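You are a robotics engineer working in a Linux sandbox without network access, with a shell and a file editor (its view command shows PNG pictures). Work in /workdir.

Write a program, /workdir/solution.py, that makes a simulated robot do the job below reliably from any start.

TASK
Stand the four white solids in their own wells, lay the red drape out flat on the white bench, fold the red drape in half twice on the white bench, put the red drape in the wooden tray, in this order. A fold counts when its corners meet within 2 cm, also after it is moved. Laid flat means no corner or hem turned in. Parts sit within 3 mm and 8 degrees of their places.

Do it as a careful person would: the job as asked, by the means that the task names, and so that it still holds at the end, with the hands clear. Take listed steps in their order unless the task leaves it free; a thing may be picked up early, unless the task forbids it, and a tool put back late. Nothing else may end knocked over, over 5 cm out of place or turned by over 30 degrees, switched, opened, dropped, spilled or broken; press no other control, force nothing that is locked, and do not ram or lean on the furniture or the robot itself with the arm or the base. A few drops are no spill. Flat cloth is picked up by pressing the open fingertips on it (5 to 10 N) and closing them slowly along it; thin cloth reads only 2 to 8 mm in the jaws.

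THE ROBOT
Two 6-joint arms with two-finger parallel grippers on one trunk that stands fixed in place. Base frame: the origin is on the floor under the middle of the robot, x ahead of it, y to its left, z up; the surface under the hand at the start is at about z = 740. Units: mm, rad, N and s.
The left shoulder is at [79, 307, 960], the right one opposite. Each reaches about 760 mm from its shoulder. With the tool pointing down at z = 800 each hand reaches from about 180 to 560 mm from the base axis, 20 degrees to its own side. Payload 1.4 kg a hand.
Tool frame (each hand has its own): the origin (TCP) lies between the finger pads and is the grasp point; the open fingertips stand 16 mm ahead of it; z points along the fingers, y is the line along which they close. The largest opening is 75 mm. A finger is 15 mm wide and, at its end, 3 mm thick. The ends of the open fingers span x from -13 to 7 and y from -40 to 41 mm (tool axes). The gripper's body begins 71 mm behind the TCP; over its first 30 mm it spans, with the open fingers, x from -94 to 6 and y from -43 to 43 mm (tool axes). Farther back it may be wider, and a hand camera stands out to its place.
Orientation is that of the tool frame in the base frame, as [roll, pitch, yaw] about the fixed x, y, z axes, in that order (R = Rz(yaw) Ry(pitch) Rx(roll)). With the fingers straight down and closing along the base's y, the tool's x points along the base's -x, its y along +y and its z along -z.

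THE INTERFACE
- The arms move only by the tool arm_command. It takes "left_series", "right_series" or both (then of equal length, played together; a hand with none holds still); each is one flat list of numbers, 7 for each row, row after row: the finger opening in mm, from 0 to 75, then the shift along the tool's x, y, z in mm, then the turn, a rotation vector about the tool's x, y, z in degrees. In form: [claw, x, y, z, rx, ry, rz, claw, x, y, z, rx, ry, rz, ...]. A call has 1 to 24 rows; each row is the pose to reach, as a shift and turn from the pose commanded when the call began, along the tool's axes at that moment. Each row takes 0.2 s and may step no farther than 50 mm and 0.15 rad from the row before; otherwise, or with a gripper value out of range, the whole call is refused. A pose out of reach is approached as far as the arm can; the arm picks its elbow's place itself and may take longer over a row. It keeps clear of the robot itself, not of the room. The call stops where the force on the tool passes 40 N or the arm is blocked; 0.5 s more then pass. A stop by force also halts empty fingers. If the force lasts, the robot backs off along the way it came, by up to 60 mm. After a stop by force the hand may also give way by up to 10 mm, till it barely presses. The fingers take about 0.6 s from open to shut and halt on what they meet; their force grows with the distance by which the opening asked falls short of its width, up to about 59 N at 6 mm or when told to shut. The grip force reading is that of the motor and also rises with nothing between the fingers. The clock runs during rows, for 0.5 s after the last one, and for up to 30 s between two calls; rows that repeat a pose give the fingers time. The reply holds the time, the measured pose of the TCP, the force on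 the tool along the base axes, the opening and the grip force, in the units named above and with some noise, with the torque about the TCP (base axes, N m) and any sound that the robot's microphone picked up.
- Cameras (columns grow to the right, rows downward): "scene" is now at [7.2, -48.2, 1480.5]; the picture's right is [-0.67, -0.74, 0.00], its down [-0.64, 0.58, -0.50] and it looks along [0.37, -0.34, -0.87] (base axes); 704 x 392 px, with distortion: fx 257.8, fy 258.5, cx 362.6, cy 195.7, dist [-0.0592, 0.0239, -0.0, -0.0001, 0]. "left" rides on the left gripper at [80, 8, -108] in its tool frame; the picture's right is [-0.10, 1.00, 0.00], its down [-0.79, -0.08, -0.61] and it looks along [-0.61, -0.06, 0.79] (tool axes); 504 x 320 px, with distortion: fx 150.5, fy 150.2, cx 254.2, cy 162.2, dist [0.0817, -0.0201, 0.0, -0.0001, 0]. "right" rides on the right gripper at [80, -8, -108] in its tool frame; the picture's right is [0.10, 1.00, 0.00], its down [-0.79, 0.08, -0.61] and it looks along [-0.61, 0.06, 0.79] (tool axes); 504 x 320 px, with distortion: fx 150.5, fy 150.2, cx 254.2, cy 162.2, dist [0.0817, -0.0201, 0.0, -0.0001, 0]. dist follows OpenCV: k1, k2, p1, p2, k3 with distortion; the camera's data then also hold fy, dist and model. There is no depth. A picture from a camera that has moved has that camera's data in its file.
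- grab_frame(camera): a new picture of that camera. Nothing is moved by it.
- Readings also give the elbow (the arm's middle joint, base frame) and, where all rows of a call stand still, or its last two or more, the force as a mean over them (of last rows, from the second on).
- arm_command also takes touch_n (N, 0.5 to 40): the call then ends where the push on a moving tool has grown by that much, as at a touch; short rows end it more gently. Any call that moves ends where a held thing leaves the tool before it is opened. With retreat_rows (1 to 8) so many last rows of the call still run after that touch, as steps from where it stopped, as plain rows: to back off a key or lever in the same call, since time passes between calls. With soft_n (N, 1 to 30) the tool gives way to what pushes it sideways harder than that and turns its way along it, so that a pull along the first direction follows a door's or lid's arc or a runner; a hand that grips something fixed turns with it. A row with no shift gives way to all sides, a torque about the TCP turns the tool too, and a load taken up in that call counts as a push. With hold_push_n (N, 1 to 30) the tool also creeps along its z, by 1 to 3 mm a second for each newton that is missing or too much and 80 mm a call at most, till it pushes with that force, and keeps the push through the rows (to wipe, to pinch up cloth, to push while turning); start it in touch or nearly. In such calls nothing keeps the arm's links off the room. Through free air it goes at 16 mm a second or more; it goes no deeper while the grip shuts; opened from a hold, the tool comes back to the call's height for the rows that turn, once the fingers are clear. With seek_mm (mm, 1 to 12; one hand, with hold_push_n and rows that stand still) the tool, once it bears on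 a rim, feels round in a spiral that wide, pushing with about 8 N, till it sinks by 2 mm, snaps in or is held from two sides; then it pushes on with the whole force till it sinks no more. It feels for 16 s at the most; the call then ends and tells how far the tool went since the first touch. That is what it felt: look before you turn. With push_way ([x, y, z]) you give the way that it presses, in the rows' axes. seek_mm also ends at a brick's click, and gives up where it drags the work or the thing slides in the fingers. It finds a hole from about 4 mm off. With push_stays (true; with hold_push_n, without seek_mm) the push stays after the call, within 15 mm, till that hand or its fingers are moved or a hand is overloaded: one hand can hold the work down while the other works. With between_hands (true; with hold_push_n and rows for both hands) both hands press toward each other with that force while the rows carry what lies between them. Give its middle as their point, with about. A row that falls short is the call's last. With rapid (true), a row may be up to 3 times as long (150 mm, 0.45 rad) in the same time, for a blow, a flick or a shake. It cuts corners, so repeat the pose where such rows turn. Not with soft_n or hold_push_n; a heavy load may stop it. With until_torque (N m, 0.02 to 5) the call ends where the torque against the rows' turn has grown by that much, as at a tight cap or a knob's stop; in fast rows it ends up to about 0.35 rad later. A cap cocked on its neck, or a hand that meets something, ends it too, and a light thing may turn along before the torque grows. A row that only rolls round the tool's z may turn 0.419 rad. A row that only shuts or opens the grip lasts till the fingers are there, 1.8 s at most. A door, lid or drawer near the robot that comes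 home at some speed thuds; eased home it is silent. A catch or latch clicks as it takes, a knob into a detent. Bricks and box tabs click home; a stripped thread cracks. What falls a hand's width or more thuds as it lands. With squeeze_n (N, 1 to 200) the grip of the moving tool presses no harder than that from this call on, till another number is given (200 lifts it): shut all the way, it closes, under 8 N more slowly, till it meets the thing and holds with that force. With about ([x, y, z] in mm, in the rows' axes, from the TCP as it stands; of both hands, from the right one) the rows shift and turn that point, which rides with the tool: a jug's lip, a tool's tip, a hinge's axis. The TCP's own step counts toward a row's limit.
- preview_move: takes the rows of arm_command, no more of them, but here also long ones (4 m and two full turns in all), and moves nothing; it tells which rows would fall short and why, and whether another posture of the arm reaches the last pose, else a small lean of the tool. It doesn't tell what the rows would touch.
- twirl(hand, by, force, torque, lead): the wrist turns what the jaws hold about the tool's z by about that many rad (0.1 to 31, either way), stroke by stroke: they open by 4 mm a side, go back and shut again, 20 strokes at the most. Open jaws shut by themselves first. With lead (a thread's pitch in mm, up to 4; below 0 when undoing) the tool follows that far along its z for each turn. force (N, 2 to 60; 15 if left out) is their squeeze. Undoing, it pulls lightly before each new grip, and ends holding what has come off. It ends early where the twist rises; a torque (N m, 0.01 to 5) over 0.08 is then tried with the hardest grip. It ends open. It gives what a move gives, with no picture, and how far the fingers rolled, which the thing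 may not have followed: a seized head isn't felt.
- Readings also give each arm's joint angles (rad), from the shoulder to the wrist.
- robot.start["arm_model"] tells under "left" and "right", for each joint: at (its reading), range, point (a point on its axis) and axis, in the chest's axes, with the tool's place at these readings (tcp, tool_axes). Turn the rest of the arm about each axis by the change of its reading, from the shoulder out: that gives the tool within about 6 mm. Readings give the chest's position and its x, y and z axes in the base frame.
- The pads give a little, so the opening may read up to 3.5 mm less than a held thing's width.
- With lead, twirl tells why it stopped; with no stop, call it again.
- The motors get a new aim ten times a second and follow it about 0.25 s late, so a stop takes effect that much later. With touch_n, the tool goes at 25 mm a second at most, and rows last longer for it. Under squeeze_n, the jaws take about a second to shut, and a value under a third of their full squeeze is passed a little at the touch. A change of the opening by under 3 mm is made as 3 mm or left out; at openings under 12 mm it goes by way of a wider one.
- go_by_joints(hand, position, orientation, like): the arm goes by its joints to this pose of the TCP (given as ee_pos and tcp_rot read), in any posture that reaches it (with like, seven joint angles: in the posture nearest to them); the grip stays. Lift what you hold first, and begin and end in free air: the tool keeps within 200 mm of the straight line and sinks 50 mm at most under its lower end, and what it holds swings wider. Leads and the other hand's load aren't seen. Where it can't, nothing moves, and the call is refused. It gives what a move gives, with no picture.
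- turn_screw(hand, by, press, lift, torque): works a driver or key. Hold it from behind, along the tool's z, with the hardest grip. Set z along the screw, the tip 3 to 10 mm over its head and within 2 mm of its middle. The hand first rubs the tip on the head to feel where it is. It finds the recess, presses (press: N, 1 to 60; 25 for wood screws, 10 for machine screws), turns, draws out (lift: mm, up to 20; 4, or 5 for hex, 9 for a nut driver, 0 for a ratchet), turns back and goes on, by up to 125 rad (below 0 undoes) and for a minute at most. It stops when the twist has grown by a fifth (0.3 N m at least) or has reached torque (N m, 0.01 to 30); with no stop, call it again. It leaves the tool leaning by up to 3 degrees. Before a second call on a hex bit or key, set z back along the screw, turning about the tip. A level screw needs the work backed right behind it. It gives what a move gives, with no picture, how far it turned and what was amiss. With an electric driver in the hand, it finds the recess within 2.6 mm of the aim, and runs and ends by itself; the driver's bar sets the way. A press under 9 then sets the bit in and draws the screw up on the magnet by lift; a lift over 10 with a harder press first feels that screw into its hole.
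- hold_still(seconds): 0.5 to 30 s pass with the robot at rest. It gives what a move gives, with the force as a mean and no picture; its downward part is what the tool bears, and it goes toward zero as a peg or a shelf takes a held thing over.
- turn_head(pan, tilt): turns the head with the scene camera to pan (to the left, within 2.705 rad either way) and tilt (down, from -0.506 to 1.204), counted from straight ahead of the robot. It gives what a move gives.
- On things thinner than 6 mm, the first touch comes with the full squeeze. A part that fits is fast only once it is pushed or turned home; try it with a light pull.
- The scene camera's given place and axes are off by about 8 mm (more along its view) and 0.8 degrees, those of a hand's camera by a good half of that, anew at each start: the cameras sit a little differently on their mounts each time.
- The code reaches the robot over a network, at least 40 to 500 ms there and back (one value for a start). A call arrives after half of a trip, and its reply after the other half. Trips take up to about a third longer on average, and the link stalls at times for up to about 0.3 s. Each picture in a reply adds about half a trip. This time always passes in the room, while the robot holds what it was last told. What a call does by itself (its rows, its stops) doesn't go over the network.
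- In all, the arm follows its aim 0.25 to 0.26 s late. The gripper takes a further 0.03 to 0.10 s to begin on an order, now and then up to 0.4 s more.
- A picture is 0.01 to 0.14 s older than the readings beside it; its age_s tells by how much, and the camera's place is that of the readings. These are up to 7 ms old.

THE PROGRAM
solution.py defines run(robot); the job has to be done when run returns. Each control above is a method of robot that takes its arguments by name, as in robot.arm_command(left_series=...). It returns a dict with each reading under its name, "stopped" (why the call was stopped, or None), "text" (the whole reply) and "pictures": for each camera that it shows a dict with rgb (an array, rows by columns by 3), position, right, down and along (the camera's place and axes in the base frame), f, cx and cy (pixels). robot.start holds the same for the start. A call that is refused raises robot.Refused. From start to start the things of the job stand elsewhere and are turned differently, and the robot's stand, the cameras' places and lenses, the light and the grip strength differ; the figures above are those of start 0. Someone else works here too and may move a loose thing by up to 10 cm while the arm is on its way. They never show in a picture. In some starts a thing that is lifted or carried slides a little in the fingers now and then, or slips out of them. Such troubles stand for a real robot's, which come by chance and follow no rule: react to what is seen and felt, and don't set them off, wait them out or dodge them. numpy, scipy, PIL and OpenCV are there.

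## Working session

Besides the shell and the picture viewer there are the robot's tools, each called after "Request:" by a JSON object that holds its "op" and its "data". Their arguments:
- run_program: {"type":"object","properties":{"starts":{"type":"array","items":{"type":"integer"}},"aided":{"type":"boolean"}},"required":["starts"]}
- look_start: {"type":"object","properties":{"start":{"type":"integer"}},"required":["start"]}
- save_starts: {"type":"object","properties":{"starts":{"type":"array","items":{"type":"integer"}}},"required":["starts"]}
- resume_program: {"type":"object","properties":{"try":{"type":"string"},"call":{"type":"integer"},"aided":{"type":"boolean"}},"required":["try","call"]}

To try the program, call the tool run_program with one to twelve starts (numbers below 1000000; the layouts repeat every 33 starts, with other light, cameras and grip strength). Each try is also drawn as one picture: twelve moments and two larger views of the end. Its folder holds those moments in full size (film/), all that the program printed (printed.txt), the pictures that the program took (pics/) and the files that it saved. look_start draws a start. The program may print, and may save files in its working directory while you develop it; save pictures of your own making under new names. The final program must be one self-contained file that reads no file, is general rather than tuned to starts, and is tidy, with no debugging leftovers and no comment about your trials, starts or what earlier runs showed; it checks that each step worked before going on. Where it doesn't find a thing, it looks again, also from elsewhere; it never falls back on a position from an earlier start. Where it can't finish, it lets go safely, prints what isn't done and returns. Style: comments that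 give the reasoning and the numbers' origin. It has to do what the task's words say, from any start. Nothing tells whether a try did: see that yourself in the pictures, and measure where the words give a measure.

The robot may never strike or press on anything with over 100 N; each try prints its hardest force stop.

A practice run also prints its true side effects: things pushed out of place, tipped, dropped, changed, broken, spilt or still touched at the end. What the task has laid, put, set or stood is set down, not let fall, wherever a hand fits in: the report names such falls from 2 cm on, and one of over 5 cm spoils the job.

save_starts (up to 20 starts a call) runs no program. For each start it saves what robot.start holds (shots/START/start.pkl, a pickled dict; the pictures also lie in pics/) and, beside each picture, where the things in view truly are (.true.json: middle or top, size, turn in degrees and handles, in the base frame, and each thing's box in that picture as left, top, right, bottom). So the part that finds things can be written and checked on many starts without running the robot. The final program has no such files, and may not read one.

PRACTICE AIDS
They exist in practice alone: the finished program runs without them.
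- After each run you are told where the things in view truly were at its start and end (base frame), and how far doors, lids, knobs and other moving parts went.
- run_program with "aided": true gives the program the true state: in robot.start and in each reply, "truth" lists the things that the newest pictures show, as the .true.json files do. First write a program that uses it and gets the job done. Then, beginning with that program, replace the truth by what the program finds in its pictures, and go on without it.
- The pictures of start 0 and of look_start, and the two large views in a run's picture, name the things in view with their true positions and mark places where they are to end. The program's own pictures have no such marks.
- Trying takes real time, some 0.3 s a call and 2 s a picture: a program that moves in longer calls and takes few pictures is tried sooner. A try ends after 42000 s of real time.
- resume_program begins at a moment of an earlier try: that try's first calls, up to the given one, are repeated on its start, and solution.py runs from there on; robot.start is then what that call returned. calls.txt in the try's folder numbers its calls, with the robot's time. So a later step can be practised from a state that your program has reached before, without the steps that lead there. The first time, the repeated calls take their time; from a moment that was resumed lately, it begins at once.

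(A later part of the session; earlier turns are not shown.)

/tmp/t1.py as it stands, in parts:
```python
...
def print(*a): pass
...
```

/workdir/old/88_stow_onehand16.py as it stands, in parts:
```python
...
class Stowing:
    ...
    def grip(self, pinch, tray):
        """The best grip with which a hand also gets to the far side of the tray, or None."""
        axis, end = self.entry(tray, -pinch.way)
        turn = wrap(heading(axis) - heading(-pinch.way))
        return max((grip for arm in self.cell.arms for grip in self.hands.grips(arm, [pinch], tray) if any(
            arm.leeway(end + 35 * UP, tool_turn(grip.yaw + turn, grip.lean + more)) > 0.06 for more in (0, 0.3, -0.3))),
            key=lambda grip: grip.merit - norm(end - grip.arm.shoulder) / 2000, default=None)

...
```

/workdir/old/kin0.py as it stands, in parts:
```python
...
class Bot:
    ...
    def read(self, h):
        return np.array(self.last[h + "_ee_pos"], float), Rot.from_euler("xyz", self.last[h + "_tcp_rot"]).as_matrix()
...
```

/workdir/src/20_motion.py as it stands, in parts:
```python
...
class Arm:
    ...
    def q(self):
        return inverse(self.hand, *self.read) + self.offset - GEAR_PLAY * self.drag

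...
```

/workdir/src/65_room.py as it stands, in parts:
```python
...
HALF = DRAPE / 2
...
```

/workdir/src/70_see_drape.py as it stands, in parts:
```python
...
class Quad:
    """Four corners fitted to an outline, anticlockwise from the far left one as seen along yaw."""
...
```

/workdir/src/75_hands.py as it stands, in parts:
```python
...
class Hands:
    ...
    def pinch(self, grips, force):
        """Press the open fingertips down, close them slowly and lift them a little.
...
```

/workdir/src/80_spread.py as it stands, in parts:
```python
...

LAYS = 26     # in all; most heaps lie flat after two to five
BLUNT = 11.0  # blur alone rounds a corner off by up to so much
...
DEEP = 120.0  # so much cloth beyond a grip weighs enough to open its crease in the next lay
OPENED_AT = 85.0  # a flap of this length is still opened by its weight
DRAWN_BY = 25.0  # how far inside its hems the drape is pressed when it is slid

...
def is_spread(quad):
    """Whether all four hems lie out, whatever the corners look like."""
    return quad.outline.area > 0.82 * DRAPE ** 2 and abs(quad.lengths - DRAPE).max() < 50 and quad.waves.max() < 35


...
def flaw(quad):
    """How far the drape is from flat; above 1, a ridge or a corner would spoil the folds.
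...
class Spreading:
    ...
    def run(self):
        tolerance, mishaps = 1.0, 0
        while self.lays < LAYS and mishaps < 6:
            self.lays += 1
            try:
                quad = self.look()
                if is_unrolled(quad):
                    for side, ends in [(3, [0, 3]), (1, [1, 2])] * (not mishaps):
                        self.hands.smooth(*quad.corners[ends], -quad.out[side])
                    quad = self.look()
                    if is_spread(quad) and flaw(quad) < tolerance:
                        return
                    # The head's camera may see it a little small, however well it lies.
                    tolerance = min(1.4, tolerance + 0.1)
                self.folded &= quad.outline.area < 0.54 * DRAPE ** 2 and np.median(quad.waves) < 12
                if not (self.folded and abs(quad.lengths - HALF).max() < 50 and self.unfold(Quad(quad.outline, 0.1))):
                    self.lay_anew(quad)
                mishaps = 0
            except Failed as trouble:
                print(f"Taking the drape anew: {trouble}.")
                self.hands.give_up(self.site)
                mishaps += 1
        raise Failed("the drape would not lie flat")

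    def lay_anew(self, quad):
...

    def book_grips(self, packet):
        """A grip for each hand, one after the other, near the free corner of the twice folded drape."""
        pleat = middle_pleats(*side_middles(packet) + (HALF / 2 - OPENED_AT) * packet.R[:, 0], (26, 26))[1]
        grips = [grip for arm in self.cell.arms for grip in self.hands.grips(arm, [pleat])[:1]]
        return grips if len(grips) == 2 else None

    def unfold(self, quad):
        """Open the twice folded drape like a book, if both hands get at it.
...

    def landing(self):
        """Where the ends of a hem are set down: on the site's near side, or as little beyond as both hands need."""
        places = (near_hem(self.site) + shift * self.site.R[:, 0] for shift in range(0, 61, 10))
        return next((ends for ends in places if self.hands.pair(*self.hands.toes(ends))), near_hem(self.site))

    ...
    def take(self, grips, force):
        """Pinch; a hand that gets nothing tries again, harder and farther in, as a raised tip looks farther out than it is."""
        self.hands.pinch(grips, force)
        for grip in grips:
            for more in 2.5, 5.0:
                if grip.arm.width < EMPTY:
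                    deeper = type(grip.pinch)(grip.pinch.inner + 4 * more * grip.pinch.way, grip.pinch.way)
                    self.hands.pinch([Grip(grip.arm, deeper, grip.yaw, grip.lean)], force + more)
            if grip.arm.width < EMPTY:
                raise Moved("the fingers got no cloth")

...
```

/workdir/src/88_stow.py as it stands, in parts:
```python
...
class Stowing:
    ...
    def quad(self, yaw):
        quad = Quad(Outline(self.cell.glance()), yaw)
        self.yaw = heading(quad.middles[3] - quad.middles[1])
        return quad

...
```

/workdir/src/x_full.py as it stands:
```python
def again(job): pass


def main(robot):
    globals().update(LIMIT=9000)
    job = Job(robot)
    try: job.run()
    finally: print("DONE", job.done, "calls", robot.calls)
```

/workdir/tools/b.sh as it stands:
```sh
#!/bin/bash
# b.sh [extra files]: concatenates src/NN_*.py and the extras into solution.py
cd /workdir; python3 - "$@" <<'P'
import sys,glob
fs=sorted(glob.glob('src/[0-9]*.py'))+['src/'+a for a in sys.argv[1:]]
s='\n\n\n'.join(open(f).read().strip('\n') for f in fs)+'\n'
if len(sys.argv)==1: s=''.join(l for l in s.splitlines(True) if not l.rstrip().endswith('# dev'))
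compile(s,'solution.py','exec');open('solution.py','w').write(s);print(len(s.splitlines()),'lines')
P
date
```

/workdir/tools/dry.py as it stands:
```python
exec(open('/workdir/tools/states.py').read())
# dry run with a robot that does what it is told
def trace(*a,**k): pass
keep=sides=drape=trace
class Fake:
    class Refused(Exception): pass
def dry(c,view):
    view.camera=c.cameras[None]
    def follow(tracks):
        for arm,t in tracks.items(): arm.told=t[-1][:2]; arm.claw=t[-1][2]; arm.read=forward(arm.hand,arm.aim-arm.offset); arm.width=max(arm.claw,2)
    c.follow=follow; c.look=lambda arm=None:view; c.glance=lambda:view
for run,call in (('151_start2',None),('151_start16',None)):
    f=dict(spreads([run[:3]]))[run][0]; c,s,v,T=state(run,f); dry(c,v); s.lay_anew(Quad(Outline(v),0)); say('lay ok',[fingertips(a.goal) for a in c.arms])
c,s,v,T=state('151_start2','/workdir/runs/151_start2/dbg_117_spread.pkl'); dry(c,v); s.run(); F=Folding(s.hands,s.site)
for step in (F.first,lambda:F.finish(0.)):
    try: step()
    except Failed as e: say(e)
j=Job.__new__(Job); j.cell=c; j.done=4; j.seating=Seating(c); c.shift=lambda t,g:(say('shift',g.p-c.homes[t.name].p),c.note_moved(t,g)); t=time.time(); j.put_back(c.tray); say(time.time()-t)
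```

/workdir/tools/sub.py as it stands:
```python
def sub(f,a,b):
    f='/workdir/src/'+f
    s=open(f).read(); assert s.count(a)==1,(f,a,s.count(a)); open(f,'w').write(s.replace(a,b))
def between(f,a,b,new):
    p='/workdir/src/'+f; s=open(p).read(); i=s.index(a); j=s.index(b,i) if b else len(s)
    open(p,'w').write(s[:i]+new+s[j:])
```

```bash
cd /workdir; grep -vE "^   (touch|pressed|shut|misses|skim|pulled)" runs/164_start8/log.txt | cut -c1-170 | head -120; python3 tools/seq.py 190 164 8
```

```text
   refind holder 0.88 vs truth [-3.   3.8  2.3] tilt 0/0
   refind tray 0.91 None
   quad [359.   11.5] len [194.  191.5 210.6 203.8] blunt [ 1.5 11.9  5.6 11.9] waves [1.5 3.5 1.4 2. ] area 0.251
DRAPE spread [[463, -77, 741], [458, -79, 742], [429, -88, 741], [439, -88, 741]] open 0.27 top 765.0 call 246 real 1
   quad [359.   11.5] len [194.  191.5 210.6 203.8] blunt [ 1.5 11.9  5.6 11.9] waves [1.5 3.5 1.4 2. ] area 0.251
   agreement 0.99 left [404.2 -64.8] [-90.  10.] 0.42 MiddlePleat
   widths [1.8] call 257
T L1 x 98,51,66,75 y -86,-80,-97,-95 z 0,30,0,0 top 38 tip 13,-71,15 w1.8 WORST 56
T L2 x 104,37,67,74 y -80,123,-96,-92 z 0,70,6,0 top 127 tip 12,158,105 w1.8 tip 7,-72,35 w51.8 
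   widths [0] call 269
   widths [2.4] call 275
T both x 50,35,23,27 y -96,122,-95,-97 z 10,70,14,4 top 126 tip 11,158,105 w1.8 tip 24,-70,15 w2.4 
   lack 0.01 [  0. -31.  12.  31. -30.  10.]
   lack 0.00 [  1. -32.  13.  28. -32.   3.]
   stretch 264 243
   hangs 269.0
T hangs x -169,-173,-190,-189 y -151,86,-145,-147 z 248,237,265,255 top 300 tip -190,121,270 w2.1 tip -191,-120,268 w2.4 
   farthest 179.0 of 179.0
   lack 0.00 [  2. -28.   9.  19. -30.   2.]
   lack 0.00 [  0. -30.  10.  20. -34.   2.]
   refind holder 0.88 vs truth [-3.   3.8  2.3] tilt 0/0
   refind tray 0.91 vs truth [-1.6 -1.8  2.5] tilt 0/0
   quad [580.3 106.2] len [208.4 181.9 218.4 289.5] blunt [ 5.6  0.7  1.4 20.1] waves [18.2 10.8  2.2 30.2] area 0.311
DRAPE spread [[645, -24, 741], [655, 198, 743], [632, -29, 765], [638, -24, 757]] open 0.31 top 786.0 call 287 real 281
  pair 0.020 0.56 [([494, 181], 0, ''), ([468, -5], 0.43, '')]
   agreement 1.00 left [562.4 202.1] [-60.  15.] 0.99 CornerPleat
   agreement 0.99 right [550.7   4.8] [86. 30.] 0.99 CornerPleat
   widths [2.4, 1.8] call 299
   stretch 222 191
   hangs 293.0
T hangs x -207,-172,-160,-190 y 93,160,-98,-65 z 52,114,182,53 top 312 tip -191,90,295 w2.4 tip -189,-93,294 w1.8 
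   farthest 203.0 of 203.0
   lack 0.00 [ -3. -31.   1.  15. -27.  -5.]
   refind holder 0.88 vs truth [-2.9  3.8  2.3] tilt 0/0
   refind tray 0.91 vs truth [-1.5 -1.9  2.5] tilt 0/0
   quad [570.9 122.5] len [275.8 112.  269.  206.5] blunt [ 4.8  3.8 -0.3 13.4] waves [104.8  17.7  12.4   6.6] area 0.374
DRAPE spread [[457, 240, 757], [565, 318, 762], [570, 25, 741], [422, 79, 741]] open 0.37 top 791.0 call 311 real 424
  pair 0.038 0.41 [([421, 82], 0.7, '3'), ([676, 16], 0.02, '')]
  pair 0.026 0.97 [([506, 269], 0.05, ''), ([421, 82], 0.7, '3')]
   agreement 0.87 left [571.5 221.8] [-114.    0.] 1.01 CornerPleat
   agreement 0.99 right [506.1  74.4] [74. 30.] 1.01 CornerPleat
   widths [1.8, 1.8] call 322
   lack 0.00 [ -6. -33.  -1.  21. -16.  -3.]
   lack 0.00 [ -6. -33.  -1.  21. -16.  -3.]
   lack 0.00 [ -6. -32.  -1.  21. -16.  -3.]
   lack 0.00 [ -6. -32.  -1.  19. -15.  -3.]
   stretch 215 193
   lack 0.01 [ -7. -31.  -0.   4.  -2.  -0.]
   hangs 377.0
T hangs x -130,-224,-177,-179 y 81,50,-46,-102 z 254,45,66,326 top 399 tip -189,95,380 w1.8 tip -189,-93,375 w1.8 
   farthest 250 of 250
   lack 0.00 [ -8. -39.  -3.  15. -32.  -6.]
   lack 0.00 [-10. -44.  -4.  17. -38.  -7.]
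   lack 0.00 [ -9. -47.  -4.  19. -39.  -7.]
   refind holder 0.88 vs truth [-3.   3.8  2.3] tilt 0/0
   refind tray 0.91 vs truth [-1.5 -1.8  2.5] tilt 0/0
   quad [592.4 132.1] len [319.7 154.5 321.6 214.2] blunt [12.3  2.1  4.6  9.4] waves [79.3 21.8  2.7 10.8] area 0.445
DRAPE spread [[623, 203, 741], [408, 171, 755], [419, 84, 741], [656, 17, 741]] open 0.44 top 775.0 call 335 real 574
  pair 0.006 0.81 [([482, 246], 0, ''), ([419, 87], 0.68, '2')]
  pair 0.006 0.67 [([646, 302], 0.04, ''), ([419, 87], 0.68, '2')]
  pair 0.005 0.86 [([646, 302], 0.04, ''), ([418, 176], 0, '1')]
   agreement 0.99 left [549.  231.1] [-89.  10.] 0.96 CornerPleat
   agreement 1.00 right [500.9  71.4] [68. 25.] 1.03 CornerPleat
   widths [8.8, 1.8] call 347
   lack 0.01 [ -6. -29.   7.  21. -19.  -2.]
   lack 0.00 [ -6. -29.   6.  20. -19.  -2.]
   lack 0.00 [ -6. -30.   5.  20. -18.  -2.]
   lack 0.00 [ -6. -30.   3.  19. -17.  -2.]
   lack 0.00 [ -5. -30.   3.  18. -17.  -2.]
   lack 0.00 [ -4. -31.   2.  18. -16.  -2.]
   stretch 262 234
   hangs 325.0
T hangs x -243,-228,-184,-162 y 176,50,-126,-78 z 118,250,276,19 top 357 tip -191,115,329 w8.8 tip -189,-116,328 w1.8 
   farthest 235.0 of 235.0
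   lack 0.00 [ -4. -34.   0.  13. -26.  -3.]
   lack 0.00 [ -4. -39.   0.  14. -31.  -4.]
   lack 0.00 [ -5. -43.   0.  16. -34.  -4.]
   refind holder 0.88 vs truth [-3.   3.8  2.3] tilt 0/0
   refind tray 0.91 vs truth [-1.5 -1.8  2.5] tilt 0/0
   quad [600.7 166.6] len [296.1 314.4 345.5 270.3] blunt [17.  37.6 17.9 13.8] waves [ 2.  73.3  5.6 16.3] area 0.506
DRAPE spread [[546, 350, 741], [633, 156, 746], [641, -3, 741], [405, 80, 741]] open 0.49 top 783.0 call 362 real 729
  pair 0.052 0.94 [([553, 350], 0.06, '0'), ([404, 82], 0.91, '3')]
   agreement 0.97 left [612.9 286.5] [52. 30.] 0.98 CornerPleat
   agreement 0.99 right [487.1  66.7] [69. 20.] 1.05 CornerPleat
   widths [1.8, 1.8] call 374
   stretch 374 355
   hangs 357.0
T hangs x -180,-152,-172,-179 y 200,201,-178,-184 z 310,45,34,303 top 370 tip -190,176,359 w1.8 tip -185,-175,351 w1.8 
   farthest 250 of 250
   lack 0.00 [ -2. -34.  -6.  11. -28.  -2.]
   lack 0.00 [ -3. -40.  -7.  12. -33.  -3.]
   lack 0.00 [ -1. -42.  -7.  14. -36.  -3.]
   refind holder 0.88 vs truth [-3.   3.8  2.3] tilt 0/0
   refind tray 0.91 vs truth [-1.6 -1.8  2.6] tilt 0/0
   quad [582.7 133.5] len [326.9 396.4 314.1 392. ] blunt [4.3 2.5 1.8 4.1] waves [3.2 5.5 1.8 4.9] area 0.818
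DRAPE spread [[695, 311, 745], [442, 344, 744], [401, -47, 742], [646, -65, 742]] open 0.8 top 758.0 call 390 real 864
   agreement 1.00 left [494.6 279. ] [39.  0.] 0.43 DiagonalPleat
   agreement 0.99 right [466.6   8.4] [-51.   0.] 0.40 DiagonalPleat
   widths [1.8, 1.8] call 402
   stretch 322 295
   farthest 310 of 310
   lack 0.01 [  7. -64.  39. -14. -57. -15.]
T hang x 332,329,295,332 y 191,120,-141,-189 z 14,305,309,10 top 350 tip 308,140,338 w1.8 tip 306,-145,338 w1.8 
T set x 361,18,13,360 y 190,162,-153,-198 z 8,4,0,10 top 23 tip 35,139,-1 w1.8 tip 34,-139,-1 w1.8 
T opened x 327,-60,-65,328 y 192,196,-202,-195 z 8,11,1,10 top 11 tip -24,157,2 w57.7 tip -25,-163,2 w57.7 
   tauten 7 (array([-3.4, -1.5,  0.1]), array([-3.2, -6.8,  9.2])) (array([-3.8, -2.8, -0.6]), array([1.6, 7.1, 5.2]))
   refind holder 0.88 vs truth [-2.9  3.8  2.3] tilt 0/0
   refind tray 0.91 vs truth [-1.5 -1.8  2.5] tilt 0/0
   quad [454.2 138.8] len [394.  397.7 385.5 389.8] blunt [2.  4.3 0.9 2.4] waves [2.5 3.8 3.6 6.5] area 0.989
DRAPE spread [[665, 315, 748], [279, 350, 744], [241, -40, 741], [632, -70, 750]] open 0.99 top 750.0 call 421 real 1106
   flaw 0.59 [555. 553.]
RESULT spread 553 z [ 8.  4.  1. 10.] top 10.0 open 0.99 call 421 real 1106
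   refind holder 0.88 vs truth [-3.   3.8  2.3] tilt 0/0
   refind tray 0.91 vs truth [-1.5 -1.7  2.6] tilt 0/0
   quad [455.1 136.8] len [391.8 394.8 382.5 395.6] blunt [-0.6  2.5  1.5  6.5] waves [2.4 2.9 4.3 3.6] area 0.983
DRAPE spread [[666, 320, 746], [280, 349, 744], [244, -41, 741], [634, -68, 751]] open 0.98 top 751.0 call 445 real 1176
   flaw 0.78 [555.2 551.2]
RESULT spread 555 z [ 6.  4.  1. 11.] top 11.0 open 0.98 call 445 real 1176
RESULT flat [387. 392. 391. 389. 555. 547.] z [ 6.  4.  1. 11.] top 11.0 open 0.98 call 445 real 1176
   refind holder 0.88 vs truth [-3.   3.8  2.3] tilt 0/0
```

View /workdir/v/a.png

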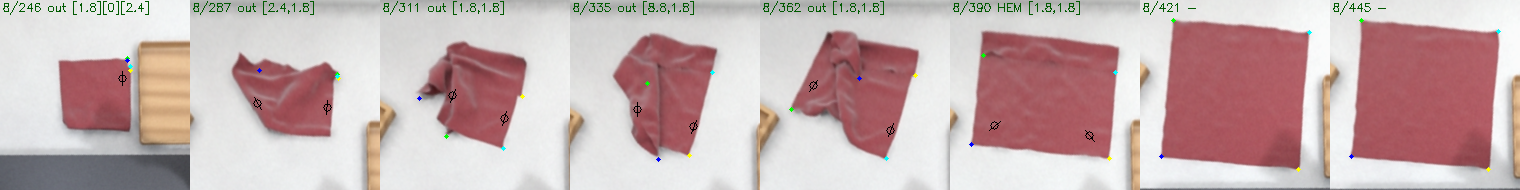

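```bash
cd /workdir; python3 - <<'E'
import glob,re
for f in sorted(glob.glob('/workdir/runs/16[34]_*/log.txt')+glob.glob('/workdir/runs/153_*/log.txt')):
    L=open(f).read().split('\n'); q=''; t=''
    for i,l in enumerate(L):
        if l.startswith('   quad'): q=l
        if l.startswith('T '): t=l
        if l.startswith('RESULT fold2'):
            print(f.split('/')[-2][:11],t[2:8],l.split()[2],L[i+1].strip(),'|',q[q.index('len'):].split('area')[0],'|',t[t.index(' x '):t.index(' top')])
E
grep -A16 "^   turned" runs/163_start8/log.txt | cut -c1-170;  grep -A34 "^   packet" runs/163_start8/log.txt | cut -c1-170
```

```text
153_start0 folded 49 check 16 | len [179.4 195.6 204.3 199. ] blunt [4.4 2.2 2.3 4.6] waves [4.9 9.9 1.3 5.4]  |  x 70,69,42,39 y -95,-105,-102,-68 z 9,9,1,1
153_start12 folded 172 check 53 | len [219.8 190.  171.3 235.2] blunt [14.8 -1.5  1.8  1.3] waves [15.4  2.5  1.4 52.7]  |  x 119,67,62,52 y -7,-95,-96,75 z 1,1,1,5
153_start12 folded 188 check 115 | len [226.  183.1  80.2 297.1] blunt [25.1  4.2  2.6 -1. ] waves [  1.3   1.2   6.  114.9]  |  x 107,43,60,65 y -43,91,-92,-96 z 3,0,1,2
153_start13 folded 28 check 8 | len [199.7 198.6 197.8 203.2] blunt [1.  1.2 2.3 7.8] waves [1.1 0.9 3.9 4.1]  |  x 76,75,51,72 y -103,-108,-115,-105 z 2,3,1,1
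153_start13 stow x 13 check 7 | len [202.  200.4 195.9 203. ] blunt [ 4.1  1.3 -1.4  4.2] waves [1.2 3.6 1.  2. ]  |  x 111,112,105,111 y -76,-80,-87,-79 z 9,10,6,7
153_start15 folded 11 check 5 | len [193.4 198.6 191.7 197.7] blunt [3.  2.9 5.  4.8] waves [0.8 1.3 2.6 1.6]  |  x 63,65,57,67 y -110,-112,-113,-109 z 2,2,1,1
153_start15 stow x 6 check 6 | len [194.  197.4 191.8 199.9] blunt [ 4.2  1.5 -0.5  1.3] waves [1.6 6.  1.3 1.4]  |  x 109,112,108,113 y -93,-95,-96,-93 z 7,8,6,6
153_start20 folded 13 check 4 | len [196.4 197.1 197.2 199.5] blunt [3.1 4.3 2.  1.3] waves [1.8 2.1 1.  1.1]  |  x 64,64,55,63 y -101,-105,-105,-102 z 8,10,1,1
153_start20 stow x 16 check 14 | len [198.5 200.5 198.6 210.6] blunt [12.2  3.1  2.5  3.3] waves [2.1 2.8 5.  1.8]  |  x 103,105,105,103 y -76,-78,-90,-89 z 13,15,6,7
153_start21 folded 32 check 8 | len [195.1 198.4 193.1 201. ] blunt [1.6 1.6 3.9 7.7] waves [1.7 1.2 1.6 3.4]  |  x 68,64,52,66 y -108,-95,-115,-109 z 3,23,1,2
153_start21 stow x 20 check 5 | len [198.5 199.2 197.9 200.4] blunt [5.1 2.8 4.5 3.2] waves [1.2 2.4 0.9 2.8]  |  x 99,98,100,100 y -108,-100,-109,-108 z 10,24,6,7
163_start0 folded 17 check 12 | len [193.9 198.9 187.8 202.4] blunt [11.9  3.5  5.4  1.3] waves [7.2 3.3 5.2 3. ]  |  x 47,55,43,51 y -85,-83,-74,-69 z 1,3,1,1
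163_start12 folded 12 check 8 | len [196.5 204.6 193.4 199.2] blunt [3.7 2.3 5.1 0.4] waves [1.5 4.  3.4 1.9]  |  x 78,77,67,77 y -96,-99,-99,-93 z 2,8,1,1
163_start12 stow x 17 check 17 | len [199.4 203.5 192.6 213.4] blunt [13.7  3.1  2.6  5.6] waves [1.7 8.4 4.  1.9]  |  x 101,95,105,103 y -98,-104,-93,-94 z 7,13,6,6
163_start17 folded 12 check 10 | len [196.6 191.8 191.8 205.9] blunt [9.8 1.8 2.9 1.8] waves [0.7 1.1 1.6 1. ]  |  x 63,63,57,62 y -118,-118,-109,-110 z 4,5,1,2
163_start17 stow x 40 check 30 | len [201.3 197.4 185.7 226.9] blunt [14.5  5.7 -1.9 16.1] waves [2.1 8.6 1.2 7. ]  |  x 68,65,94,87 y -133,-135,-107,-114 z 10,10,10,9
163_start21 folded 17 check 10 | len [186.8 198.3 194.8 200.1] blunt [ 2.1 10.4  3.5  4.9] waves [3.4 2.1 1.8 0.8]  |  x 72,71,67,61 y -101,-105,-107,-108 z 12,1,1,1
163_start21 stow x 16 check 13 | len [182.2 193.6 189.7 208.7] blunt [10.9  8.8  0.5  3.4] waves [ 1.5 12.3  2.2  3.1]  |  x 101,99,101,103 y -89,-92,-101,-97 z 17,9,7,7
163_start22 folded 12 check 6 | len [196.2 195.1 192.7 197.4] blunt [2.9 3.6 5.6 3.8] waves [1.5 2.4 1.2 2. ]  |  x 71,72,74,63 y -101,-97,-99,-103 z 6,2,1,1
163_start22 stow x 17 check 9 | len [201.5 205.1 189.5 205.9] blunt [6.1 4.9 4.8 7.9] waves [1.3 4.2 5.8 3.7]  |  x 90,100,104,105 y -107,-99,-100,-99 z 10,7,6,6
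163_start25 folded 14 check 10 | len [195.8 194.7 196.2 201.9] blunt [ 0.   2.2  2.7 10.1] waves [0.8 1.1 0.9 1.9]  |  x 76,78,66,73 y -95,-98,-104,-98 z 2,3,1,1
163_start25 stow x 7 check 8 | len [198.5 201.  191.8 204. ] blunt [4.6 1.6 3.9 3.5] waves [1.2 6.8 1.4 1.2]  |  x 100,100,105,105 y -106,-110,-107,-105 z 8,8,6,7
163_start26 folded 17 check 5 | len [194.1 195.1 192.  195.4] blunt [0.1 1.3 5.3 3.8] waves [1.8 1.3 1.5 3.9]  |  x 71,73,56,68 y -100,-102,-106,-103 z 2,2,1,1
163_start26 stow x 8 check 5 | len [200.1 199.1 195.7 199.6] blunt [4.3 1.4 0.3 3.7] waves [1.2 2.5 1.1 1.3]  |  x 111,114,108,109 y -85,-86,-90,-92 z 8,9,6,7
163_start29 folded 12 check 6 | len [194.7 195.7 195.9 199.6] blunt [3.7 2.6 6.1 3.2] waves [1.  0.8 1.5 1.6]  |  x 72,72,62,68 y -109,-109,-109,-104 z 6,7,1,3
163_start29 stow x 14 check 13 | len [199.9 197.2 189.  209.6] blunt [11.8  3.7  1.9  5.3] waves [1.4 8.  1.8 3.8]  |  x 95,99,104,103 y -115,-113,-105,-104 z 9,10,6,7
163_start4 folded 17 check 14 | len [193.1 194.3 194.9 196.5] blunt [ 3.  13.7  1.4  2.2] waves [3.5 5.2 1.  3.2]  |  x 67,68,63,57 y -107,-96,-107,-106 z 7,9,1,1
163_start8 folded 36 check 15 | len [194.7 191.7 210.4 203.9] blunt [ 1.4 11.7  5.9 12.3] waves [1.4 3.7 1.3 2. ]  |  x 83,78,49,59 y -97,-99,-108,-108 z 1,2,1,1
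   turned [420.  136.4] 20
   agreement 1.00 left [401.8 240.7] [-6.  0.] 0.45 Dab
   agreement 1.00 right [375.3  -7.9] [39.  0.] 0.45 Dab
   touch [-3.  -0.4  1.4] [ 0.8 -1.4  0.8]
   refind holder 0.88 vs truth [-3.   3.8  2.3] tilt 0/0
   refind tray 0.91 vs truth [-1.6 -1.7  2.6] tilt 0/0
   quad [410.4 140.9] len [195.6 388.6 195.6 400.3] blunt [ 8.7  0.   4.9 11.3] waves [2.2 4.9 3.3 3.2] area 0.492
   refind holder 0.88 vs truth [-3.   3.8  2.3] tilt 0/0
   refind tray 0.91 vs truth [-1.5 -1.8  2.5] tilt 0/0
   quad [410.  140.7] len [388.1 195.4 399.3 195.5] blunt [ 0.4  3.8 10.9  7.4] waves [4.9 3.3 3.3 1.5] area 0.492
   packet [380.  20.] 0
T before x 199,194,-196,-189 y -101,-101,-82,-92 z 1,2,3,12 top 12 tip -204,525,225 w0.0 tip -707,-298,227 w0.0 
   ends [-0.9 -1. ] [-1.9  0.4] [3.  4.2]
   agreement 1.00 left [387.2 222.6] [-58.   5.] -0.00 MiddlePleat
   agreement 0.99 right [472.6  91.5] [-58. -30.] -0.08 MiddlePleat
   touch [-3.6  1.2  0.9] [-1.9 -1.6  1.5]
   misses [2.5 2.6]
   packet [380.  20.] 0
T before x 199,194,-196,-189 y -101,-101,-82,-92 z 1,2,3,12 top 12 tip -204,525,225 w0.0 tip -707,-298,227 w0.0 
   ends [-0.9 -1. ] [-1.9  0.4] [3.  4.2]
   agreement 1.00 left [387.2 222.6] [-58.   5.] -0.00 MiddlePleat
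   agreement 0.99 right [472.6  91.5] [-58. -30.] -0.08 MiddlePleat
   touch [-3.6  1.2  0.9] [-1.9 -1.6  1.5]
   misses [2.5 2.6]
   misses [ 0.3 -1.6]
   misses [0.2 5.4]
   misses [ 0.2 -1.9]
T pressed x 197,192,-195,-188 y -102,-102,-84,-93 z 1,2,3,12 top 12 tip -2,86,-1 w49.3 tip 0,-75,-1 w50.0 
T shut x 177,172,-152,-153 y -101,-103,-108,-110 z 1,2,7,7 top 30 tip -3,88,1 w1.8 tip 1,-73,10 w2.8 
   stretch 197 171
   from 240
T hang x 235,237,224,224 y -104,-109,-120,-121 z 5,19,29,31 top 205 tip 236,79,190 w1.8 tip 238,-82,197 w2.4 WORST 32
   lack 0.06 [  3.  47.   3. -27.  18.  44.]
   refind holder 0.88 vs truth [-3.   3.8  2.3] tilt 0/0
   refind tray 0.90 vs truth [-1.5 -1.8  2.6] tilt 0/0
   quad [358.7  11.3] len [194.7 191.7 210.4 203.9] blunt [ 1.4 11.7  5.9 12.3] waves [1.4 3.7 1.3 2. ] area 0.251
T folded x 83,78,49,59 y -97,-99,-108,-108 z 1,2,1,1 top 25 WORST 35
RESULT fold2 36 z [1. 2. 1. 1.] top 25.0 open 0.27 call 241 real 1861
   check 15
Laying the drape out again: the corners of the fold do not meet.
   refind holder 0.88 vs truth [-3.   3.8  2.3] tilt 0/0
   refind tray 0.91 vs truth [-1.5 -1.8  2.5] tilt 0/0
   quad [358.9  11.1] len [194.  191.6 211.8 204.3] blunt [ 1.3 11.4  6.2 13.5] waves [1.8 3.8 1.1 2.2] area 0.251
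DRAPE spread [[463, -77, 741], [458, -79, 742], [429, -88, 741], [439, -88, 741]] open 0.27 top 765.0 call 245 real 1864
  pair 0.041 0.85 [([458, 118], 0.64, ''), ([460, -75], 0.03, '013')]
   agreement 1.00 left [399.2  98. ] [ 94. -10.] 0.78 CornerPleat
   agreement 0.98 right [406.8 -79.3] [-70.  10.] 0.79 CornerPleat
   touch [ 2.  -0.5  2.7] [-1.6  0.2  2. ]
   pressed left [1.8 0.3 0.7] [ 2.7 -1.2  4. ]
   pressed right [-2.  -0.2  0.6] [1.7 0.8 4.7]
   shut left [ 6.9 -0.8  0.8] [ 6.1 -1.1  0. ]
   shut right [5.5 5.  1.7] [6.6 2.3 0.4]
```

```bash
cd /workdir; cp src/80_spread.py old/80_spread_unfold.py; cat > /tmp/e.py <<'E'
exec(open('/workdir/tools/sub.py').read())
f='80_spread.py'
between(f,'    def book_grips(','    def landing(self):','')
sub(f,'''                if not (self.folded and abs(quad.lengths - HALF).max() < 50 and self.unfold(Quad(quad.outline, 0.1))):
                    self.lay_anew(quad)
''','''                self.lay_anew(quad)
''')
sub(f,'''OPENED_AT = 85.0  # a flap of this length is still opened by its weight
''','')
sub(f,'for more in 2.5, 5.0:','for more in 1.5, 5.0:')
sub(f,'grip.pinch.inner + 4 * more * grip.pinch.way','grip.pinch.inner + (6 + 3 * more) * grip.pinch.way')
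sub(f,'if is_spread(quad) and flaw(quad) < tolerance:','if is_spread(quad) and flaw(quad) < tolerance and quad.blunt.max() < BLUNT + 2:')
sub(f,'LAYS = 26     # in all; most heaps lie flat after two to five','LAYS = 40     # in all; most heaps lie flat after two to five, a folded drape after some more')
E
python3 /tmp/e.py; sed -i 's/LIMIT=9000/LIMIT=8400/' src/x_full.py; tools/b.sh x_dev.py x_full.py; python3 tools/names.py; python3 tools/dry.py; cat src/60_solids.py
```

```text
3338 lines
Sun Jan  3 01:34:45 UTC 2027
unused ['START', 'inframe', 'restore', 'unseated', 'variant']
lay ok [array([737.66, 380.65, 872.2 ]), array([701.79,  -8.55, 875.06])]
lay ok [array([682.06, -91.72, 879.86]), array([ 687.67, -459.84,  860.92])]
the corners of the fold do not meet
the corners of the fold do not meet
shift [0. 0. 0.]
10.099363088607788
# --------------------------------------------------------- seating the solids

SOLIDS = [CUBE, HEXAGON, CYLINDER, BALL]  # the round ones last: they leave the fingers most choice
PAD = np.array([-2.0, 0.0, 5.0])  # the point between the pads that is put on a solid's axis
WELL_DEPTH = 16.0
BALL_SINKS = 24.0 - np.sqrt(24.0 ** 2 - 17.0 ** 2)  # it rests on its well's rim
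DIP = np.radians(12)  # a tilt that lets a corner of the foot some 5 mm into the well


def grip_pose(solid, lean):
    """The tool's pose with the pads on a ball's middle or on the upper half of a prism."""
    R = solid.R @ tool_turn(0, lean)
    rise = 0.0 if solid.name == BALL.name else 0.22 * solid.height
    return solid.place(rise * UP) - R @ PAD, R


def seated_pose(shape, holder):
    sinks = BALL_SINKS if shape.name == BALL.name else WELL_DEPTH
    return shape.at(holder.place(WELLS[shape.name][0] + (shape.height / 2 - sinks) * UP), holder.R)


def holds(arm, solid):
    return arm.claw == 0 and -5 < arm.width - solid.across < 1.5


class Seating:
    """The first step: each solid into its well."""

    def __init__(self, cell):
        self.cell = cell
        self.faint = set()  # the names of the solids that a hand's camera has missed although they were there
        self.relayed = set()

    def run(self):
        cell = self.cell
        self.locate(SOLIDS, [cell.board.p], 190)
        # Beyond 660 mm a well takes a lean so flat that the hand's camera meets the bench.
        beyond = norm((cell.holder.p - cell.nearest_arm(cell.holder.p).shoulder)[:2]) + 54 - 660
        if beyond > 0:
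            self.fetch_holder(np.clip(beyond + 15, 25, 70))
        self.finish()

    def finish(self):
        """Go on till every solid is seen to sit in its well."""
        cell = self.cell
        for _ in range(20):
            if len(cell.seated) == len(SOLIDS):
                self.check()
                if len(cell.seated) == len(SOLIDS):
                    return
            self.next_move()
        raise Failed("the solids would not all go into their wells")

    def others(self, *solids):
        """What may hide a part of these solids."""
        names = [solid.name for solid in solids]
        return [other for other in (self.cell.holder, *self.cell.solids.values()) if other.name not in names]

    def locate(self, shapes, places, radius):
        """Look for solids round one place after the other, then at the likeliest one from new sides."""
        cell, views, found = self.cell, [[] for _ in places], [[(0.0, None)] for _ in places]

        def weakest(i):
            return min(map(first, found[i]))

        for visit in range(len(places) + 2):
            i = visit if visit < len(places) else max(range(len(places)), key=weakest)
            views[i] += cell.inspect(cell.nearest_arm(places[i]), at_height(places[i], BENCH_Z + 35), 260, 5)
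            floors = [0.0, HOLDER.height] if len(shapes) == 1 and cell.holder.gap(places[i]) < radius else [0.0]
            if views[i]:
                found[i] = find_solids(shapes, views[i], places[i], radius, floors, self.others(*shapes))
                print("locate", places[i][:2], *["%.2f %s" % (s, (miss(b) or "")[9:]) for s, b in found[i]])  # dev
            # The more views agree, the less likely is a fit by chance.
            if weakest(i) > (0.45 if visit == i else 0.3):
                break
        best = max(range(len(places)), key=weakest)
        if weakest(best) < 0.2:
            raise Failed("a solid is nowhere to be seen")
        cell.solids.update({solid.name: solid for _, solid in found[best]})

    def search(self, solid, last_seen):
        """Find a solid again: where the bench looks changed from the head, or on the way that it went."""
        cell, way = self.cell, np.array([solid.p, last_seen + 1]) * [1, 1, 0]
        cell.seated.discard(solid.name)
        view = cell.glance()
        ratio = np.log((view.grey + 0.05) / (cell.first_glance.grey + 0.05))
        changed = (abs(ratio - np.median(ratio)) > 0.08) & view.white & view.open & cell.first_glance.open
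        change = cv2.GaussianBlur(from_above(view, changed, BENCH_Z + 15), (0, 0), 20 / MAP_STEP)
        change[cell.edge_gap(MAP) < 10] = 0
        for known in [other.p for other in self.others(solid, HOLDER)] + cell.vacated:
            change[norm((MAP - known)[..., :2]) < 55] = 0
        change /= 1 + (segment_distance(MAP, *way) / 200) ** 2
        places = []
        while change.max() > 0.08 and len(places) < 3:
            places.append(MAP[np.unravel_index(change.argmax(), change.shape)])
            print("search", solid.name, places[-1], "%.2f" % change.max())  # dev
            change[norm(MAP - places[-1]) < 120] = 0
        for place in np.linspace(*way, 5):
            places += [place] * all(norm(place - p) > 100 for p in places)
        places.sort(key=lambda place: segment_distance(place, *way) > 110)
        self.locate([solid], [at_height(p, BENCH_Z + 20) for p in places], 120)
        if norm(cell.solids[solid.name].p - solid.p) < 10:
            self.faint.add(solid.name)

    def easiest(self, arm, solid, lean, spare):
        """Which of a solid's twins is the easiest to hold with that lean and spare opening."""
        cell, balls = self.cell, hand_balls(solid.across + spare)
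        obstacles = cell.obstacles(but=solid)
        # Judged 3 mm higher: it does no harm if the fingertips touch down beside the solid.
        return max(((cell.ease(arm, *grip_pose(twin.raised(3), lean), balls, obstacles), twin)
                    for twin in solid.twins()), key=first)

    def plan(self, solid, goal):
        """The ease, arm, lean and twins of the easiest way to bring solid to goal in one grip."""
        plans = [(-np.inf,)]
        for arm in self.cell.arms:
            for lean in [0.0] if solid.name == BALL.name else LEANS:
                put, end = self.easiest(arm, goal, lean, 12)
                if put > max(plans, key=first)[0]:
                    take, start = self.easiest(arm, solid, lean, 22)
                    plans.append((min(take, put), arm, lean, start, end))
        return max(plans, key=first)

    def relay(self, solid, goal):
        """A plan that stands the solid on a free spot from where one grip gets it to goal."""
        cell, plans = self.cell, [(-np.inf,)]
        spots = (MAP[::14, ::14] + (BENCH_Z + 5) * UP).reshape(-1, 3)
        room = np.min([thing.gap(spots) for thing in cell.obstacles()] + [cell.edge_gap(spots)], 0)
        spots = spots[(room > 60) & (spots[:, 0] > 240)]
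        shoulders = [cell.nearest_arm(p).shoulder for p in (solid.p, goal.p)]
        strain = np.max([abs(norm(spots - shoulder) - 450) for shoulder in shoulders], 0)
        for spot in spots[np.argsort(strain)[:12]]:
            facing = heading(spot - shoulders[1]) + cell.chance.uniform(-0.4, 0.4)
            stand = solid.at(at_height(spot, BENCH_Z + solid.height / 2), rz(facing))
            ease, *way = self.plan(solid, stand)
            plans.append((min(ease, self.plan(stand, goal)[0]), *way))
            if plans[-1][0] > 3 * EASY:
                break
        return max(plans, key=first)

    def next_move(self):
        cell = self.cell
        waiting = [solid for solid in cell.solids.values() if solid.name not in cell.seated]
        for solid in waiting:
            goal = seated_pose(solid, cell.holder)
            ways = [(*self.plan(solid, goal), self.insert)]
            # A ball that is put down may roll away.
            if ways[0][0] < EASY or ways[0][0] < 2 * EASY and solid.name not in (BALL.name, *self.relayed):
                ways.append((*self.relay(solid, goal), self.set_down))
                self.relayed.add(solid.name)
            ease, *way = max(ways, key=first)
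            print(solid.name, way[-1].__name__, ["%.2f" % w[0] for w in ways], way[1:] and (way[0].hand, round(np.degrees(way[1]))), "call", SPY[0].calls)  # dev
            if ease > EASY:
                return self.transfer(*way)
        self.fetch_holder(40)

    def fetch_holder(self, distance):
        """Pull the holder toward the nearer arm, by the way that leaves it the most room."""
        cell = self.cell
        toward = heading(cell.nearest_arm(cell.holder.p).shoulder - cell.holder.p)
        goals = [cell.holder.at(cell.holder.p + distance / np.cos(aside) * level(toward + aside))
                 for aside in (0, -0.3, 0.3, -0.6, 0.6)]
        loose = [thing for thing in cell.obstacles(but=HOLDER) if thing.name not in cell.seated]
        cell.shift(cell.holder, max(goals, key=lambda goal: min(15, room_round(goal, loose))))

    def transfer(self, arm, lean, start, end, finish):
        """Move one solid; after a mishap, put it back or find out where it has got to."""
        cell, held = self.cell, None
        cell.park([other for other in cell.arms if other is not arm])
        try:
            start, held = self.take(arm, start, lean)
            try:
                cell.move(arm, *grip_pose(start.raised(LIFT), lean), step=15, rest=0)
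                finish(arm, held, end)
                cell.vacated.append(start.p)
            except Failed as trouble:
                if not holds(arm, held):
                    raise
                print(f"Putting the {start.name} back: {trouble}.")
                self.set_down(arm, held, start)
                cell.glance()
        except Failed as trouble:
            print(f"Looking for the {start.name} again: {trouble}.")
            last_seen = arm.pose[0] if held else start.p
            cell.let_go([arm], OPEN)
            self.search(start, last_seen)

    def take(self, arm, solid, lean):
        """Look at a solid again on the way down and grip it; gives its pose, and that in the hand."""
        cell, others, views = self.cell, self.others(solid), []
        cell.travel(arm, *grip_pose(solid.raised(LIFT), lean), claw=solid.across + 22, rest=3)
        for height in (35, 10):
            views.append(cell.look(arm))
            fit = fit_solid(solid, views, others, (5, 5, 1.5, 0, 0, 0.04))
            print("   look", solid.name, "%.2f" % solid_score(fit, views, others, unseen=0.6)[0], miss(fit))  # dev
            if solid_score(fit, views, others, unseen=0.6)[0] > 0.3:
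                solid = fit
            elif solid.name not in self.faint:
                raise Failed("it is not where it was seen")
            cell.move(arm, *grip_pose(solid.raised(height), lean), step=12, rest=3)
            if height == 10 and arm.pose[0][2] > arm.goal[0][2] + 8:
                raise Failed("a finger has landed on it")
            cell.settle([arm])
        cell.move(arm, *grip_pose(solid, lean), step=4, rest=1)
        cell.stay([arm], 4, claw=0.0)
        if not holds(arm, solid):
            raise Failed(f"the fingers read {arm.width:.0f} mm on it")
        held = solid.within(*arm.pose)
        # The pads have centred it and squared it up.
        return solid, held.at(held.p * [1, 0, 1], tool_turn(0, lean).T)

    def in_hand(self, arm, held):
        """A view from the hand, and the held solid's pose in the hand as that shows it.

        A solid slides downward, if at all. One view hardly tells a turn between
        the pads from a shift, so a turn is believed only if it fits clearly better.
        """
        if not holds(arm, held):
            raise Failed("it has slipped out")
        view = self.cell.look(arm)
        expected = held.carried_by(*view.tool)
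        slides = -np.arange(0, 25.0)[:, None] * UP
        scores = solid_score(expected, [view], shifts=slides, blur=1.2) + 0.004 * slides[:, 2]
        slid = fit_solid(expected.at(expected.p + slides[scores.argmax()]), [view], (), (0.7, 0.7, 2, 0, 0, 0))
        fits = [(max(solid_score(slid, [view])[0] + 0.15, 0.62), slid)]
        for angle in np.radians([-30, -15, 0, 15, 30]):
            turned = held.at(held.p - PAD).carried_by(PAD, ry(angle)).carried_by(*view.tool)
            turned = fit_solid(turned, [view], (), (2, 0.3, 2, 0, 0.1, 0), (7, 5, 4, 3, 2, 2), view.tool[1])
            fits.append((solid_score(turned, [view])[0], turned))
        fit = max(fits, key=first)[1]
        print("   held", np.array([f[0] for f in fits]) * 10, fit.p - expected.p, miss(fit)); show(view, [fit, expected], "held")  # dev
        return view, fit.within(*view.tool)

    def set_down(self, arm, held, goal):
        cell = self.cell
        cell.travel(arm, *held.carrier(goal.raised(LIFT)), CLEAR_Z + 10, rest=3)
        _, held = self.in_hand(arm, held)
        cell.move(arm, *held.carrier(goal.raised(12)), step=15)
        cell.move(arm, *held.carrier(goal), step=3, push=-2 * UP)
        cell.solids[held.name] = goal.at(at_height(held.carried_by(*arm.pose).p, goal.p[2]))
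        cell.let_go([arm], held.across + 14)

    def insert(self, arm, held, goal):
        """Bring the held solid over its well, look at both, put it in and check that it has sunk."""
        cell, seat, height = self.cell, goal.within(self.cell.holder.p, self.cell.holder.R), LIFT
        for _ in range(10):
            if cell.ease(arm, *held.carrier(goal.raised(15)), hand_balls(held.across), self.others(held)) < 0:
                raise Failed("its well is out of reach now")
            pose = held.carrier(goal.raised(height))
            cell.play({arm: arm.swing(*pose, CLEAR_Z + 10) if height == LIFT else arm.line(*pose, 15)}, rest=3)
            view, held = self.in_hand(arm, held)
            if not cell.refind(cell.holder, view, [held.carried_by(*view.tool)]) and height == LIFT:
                cell.glance()
                cell.travel(arm, *pose, CLEAR_Z + 10, rest=0)
            old, goal = goal, seat.carried_by(cell.holder.p, cell.holder.R)
            if norm(goal.p - old.p) > 15:
                height = LIFT
            elif height == LIFT:
                height = WELL_DEPTH + 25
            else:
                self.lower_into_well(arm, held, goal)
                off = held.carried_by(*arm.pose).p - goal.p
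                print("   down", off, arm.force)  # dev
                if off[2] < 7 and norm(off[:2]) < 9:
                    cell.solids[held.name] = goal
                    cell.seated.add(held.name)
                    return cell.let_go([arm], held.across + 14)
                height = LIFT
        raise Failed("it does not go into its well")

    def lower_into_well(self, arm, held, goal):
        """Dip a corner of the foot into the well, slide it to the well's corner and stand it up.

        The well's walls then guide the soft wrist, which can't be aimed to the 1 mm they leave.
        """
        cell = self.cell
        obstacles, balls = cell.obstacles(but=held), hand_balls(held.across)

        def tipped(way, beyond, height, tilt):
            """The tool's pose with the foot's corner at way so far beyond and above the well's."""
            R = turn_matrix(tilt * np.cross(UP, unit(goal.R @ way))) @ goal.R
            foot = way - held.height / 2 * UP
            corner = goal.place(foot + beyond * unit(way)) + (WELL_DEPTH + height) * UP
            return held.carrier(goal.at(corner - R @ foot, R))

        if held.name == BALL.name:
            cell.move(arm, *held.carrier(goal.raised(12)), step=6)
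            cell.settle([arm])
        else:
            way = max(held.corners[:held.sides] * [1, 1, 0],
                      key=lambda way: cell.ease(arm, *tipped(way, 0, -5, DIP), balls, obstacles)
                      + cell.chance.uniform(0, 0.1))
            cell.move(arm, *tipped(way, -9, 9, DIP), step=12)
            cell.settle([arm])
            for *stage, side_push in ((-8, -5, DIP, 0), (5, -9, DIP, 1), (3, -WELL_DEPTH, 0, 1)):
                cell.play({arm: arm.line(*tipped(way, *stage), step=8, rows=5)}, rest=0,
                          push=side_push * unit(goal.R @ way) - 1.5 * UP)
        cell.play({arm: arm.line(*held.carrier(goal), rows=4)}, push=-2 * UP)

    def check(self):
        """Look at the filled holder; a solid that doesn't sit in its well is taken up again."""
        cell = self.cell
        views = cell.inspect(cell.nearest_arm(cell.holder.p), cell.holder.p + 30 * UP, 230, 4)
        holder = fit_solid(cell.holder, views, self.others(HOLDER), (5, 5, 2, 0, 0, 0.05), edges=wood_edges)
        for solid in self.others(HOLDER):
            seat, others = seated_pose(solid, holder), self.others(solid)
            tilt = 0.0 if solid.name == BALL.name else 0.1
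            fit = fit_solid(seat, views, others, (3, 3, 3, tilt, tilt, 0))
            print("check", solid.name, "%.2f" % solid_score(fit, views, others, unseen=0.6)[0], fit.p - seat.p, miss(fit))  # dev
            if (solid_score(fit, views, others, unseen=0.6)[0] < 0.2 or norm(fit.p - seat.p) > 6
                    or fit.R[2, 2] < np.cos(np.radians(6))):
                print(f"The {solid.name} does not sit in its well.")
                cell.seated.discard(solid.name)
                cell.solids[solid.name] = fit
```

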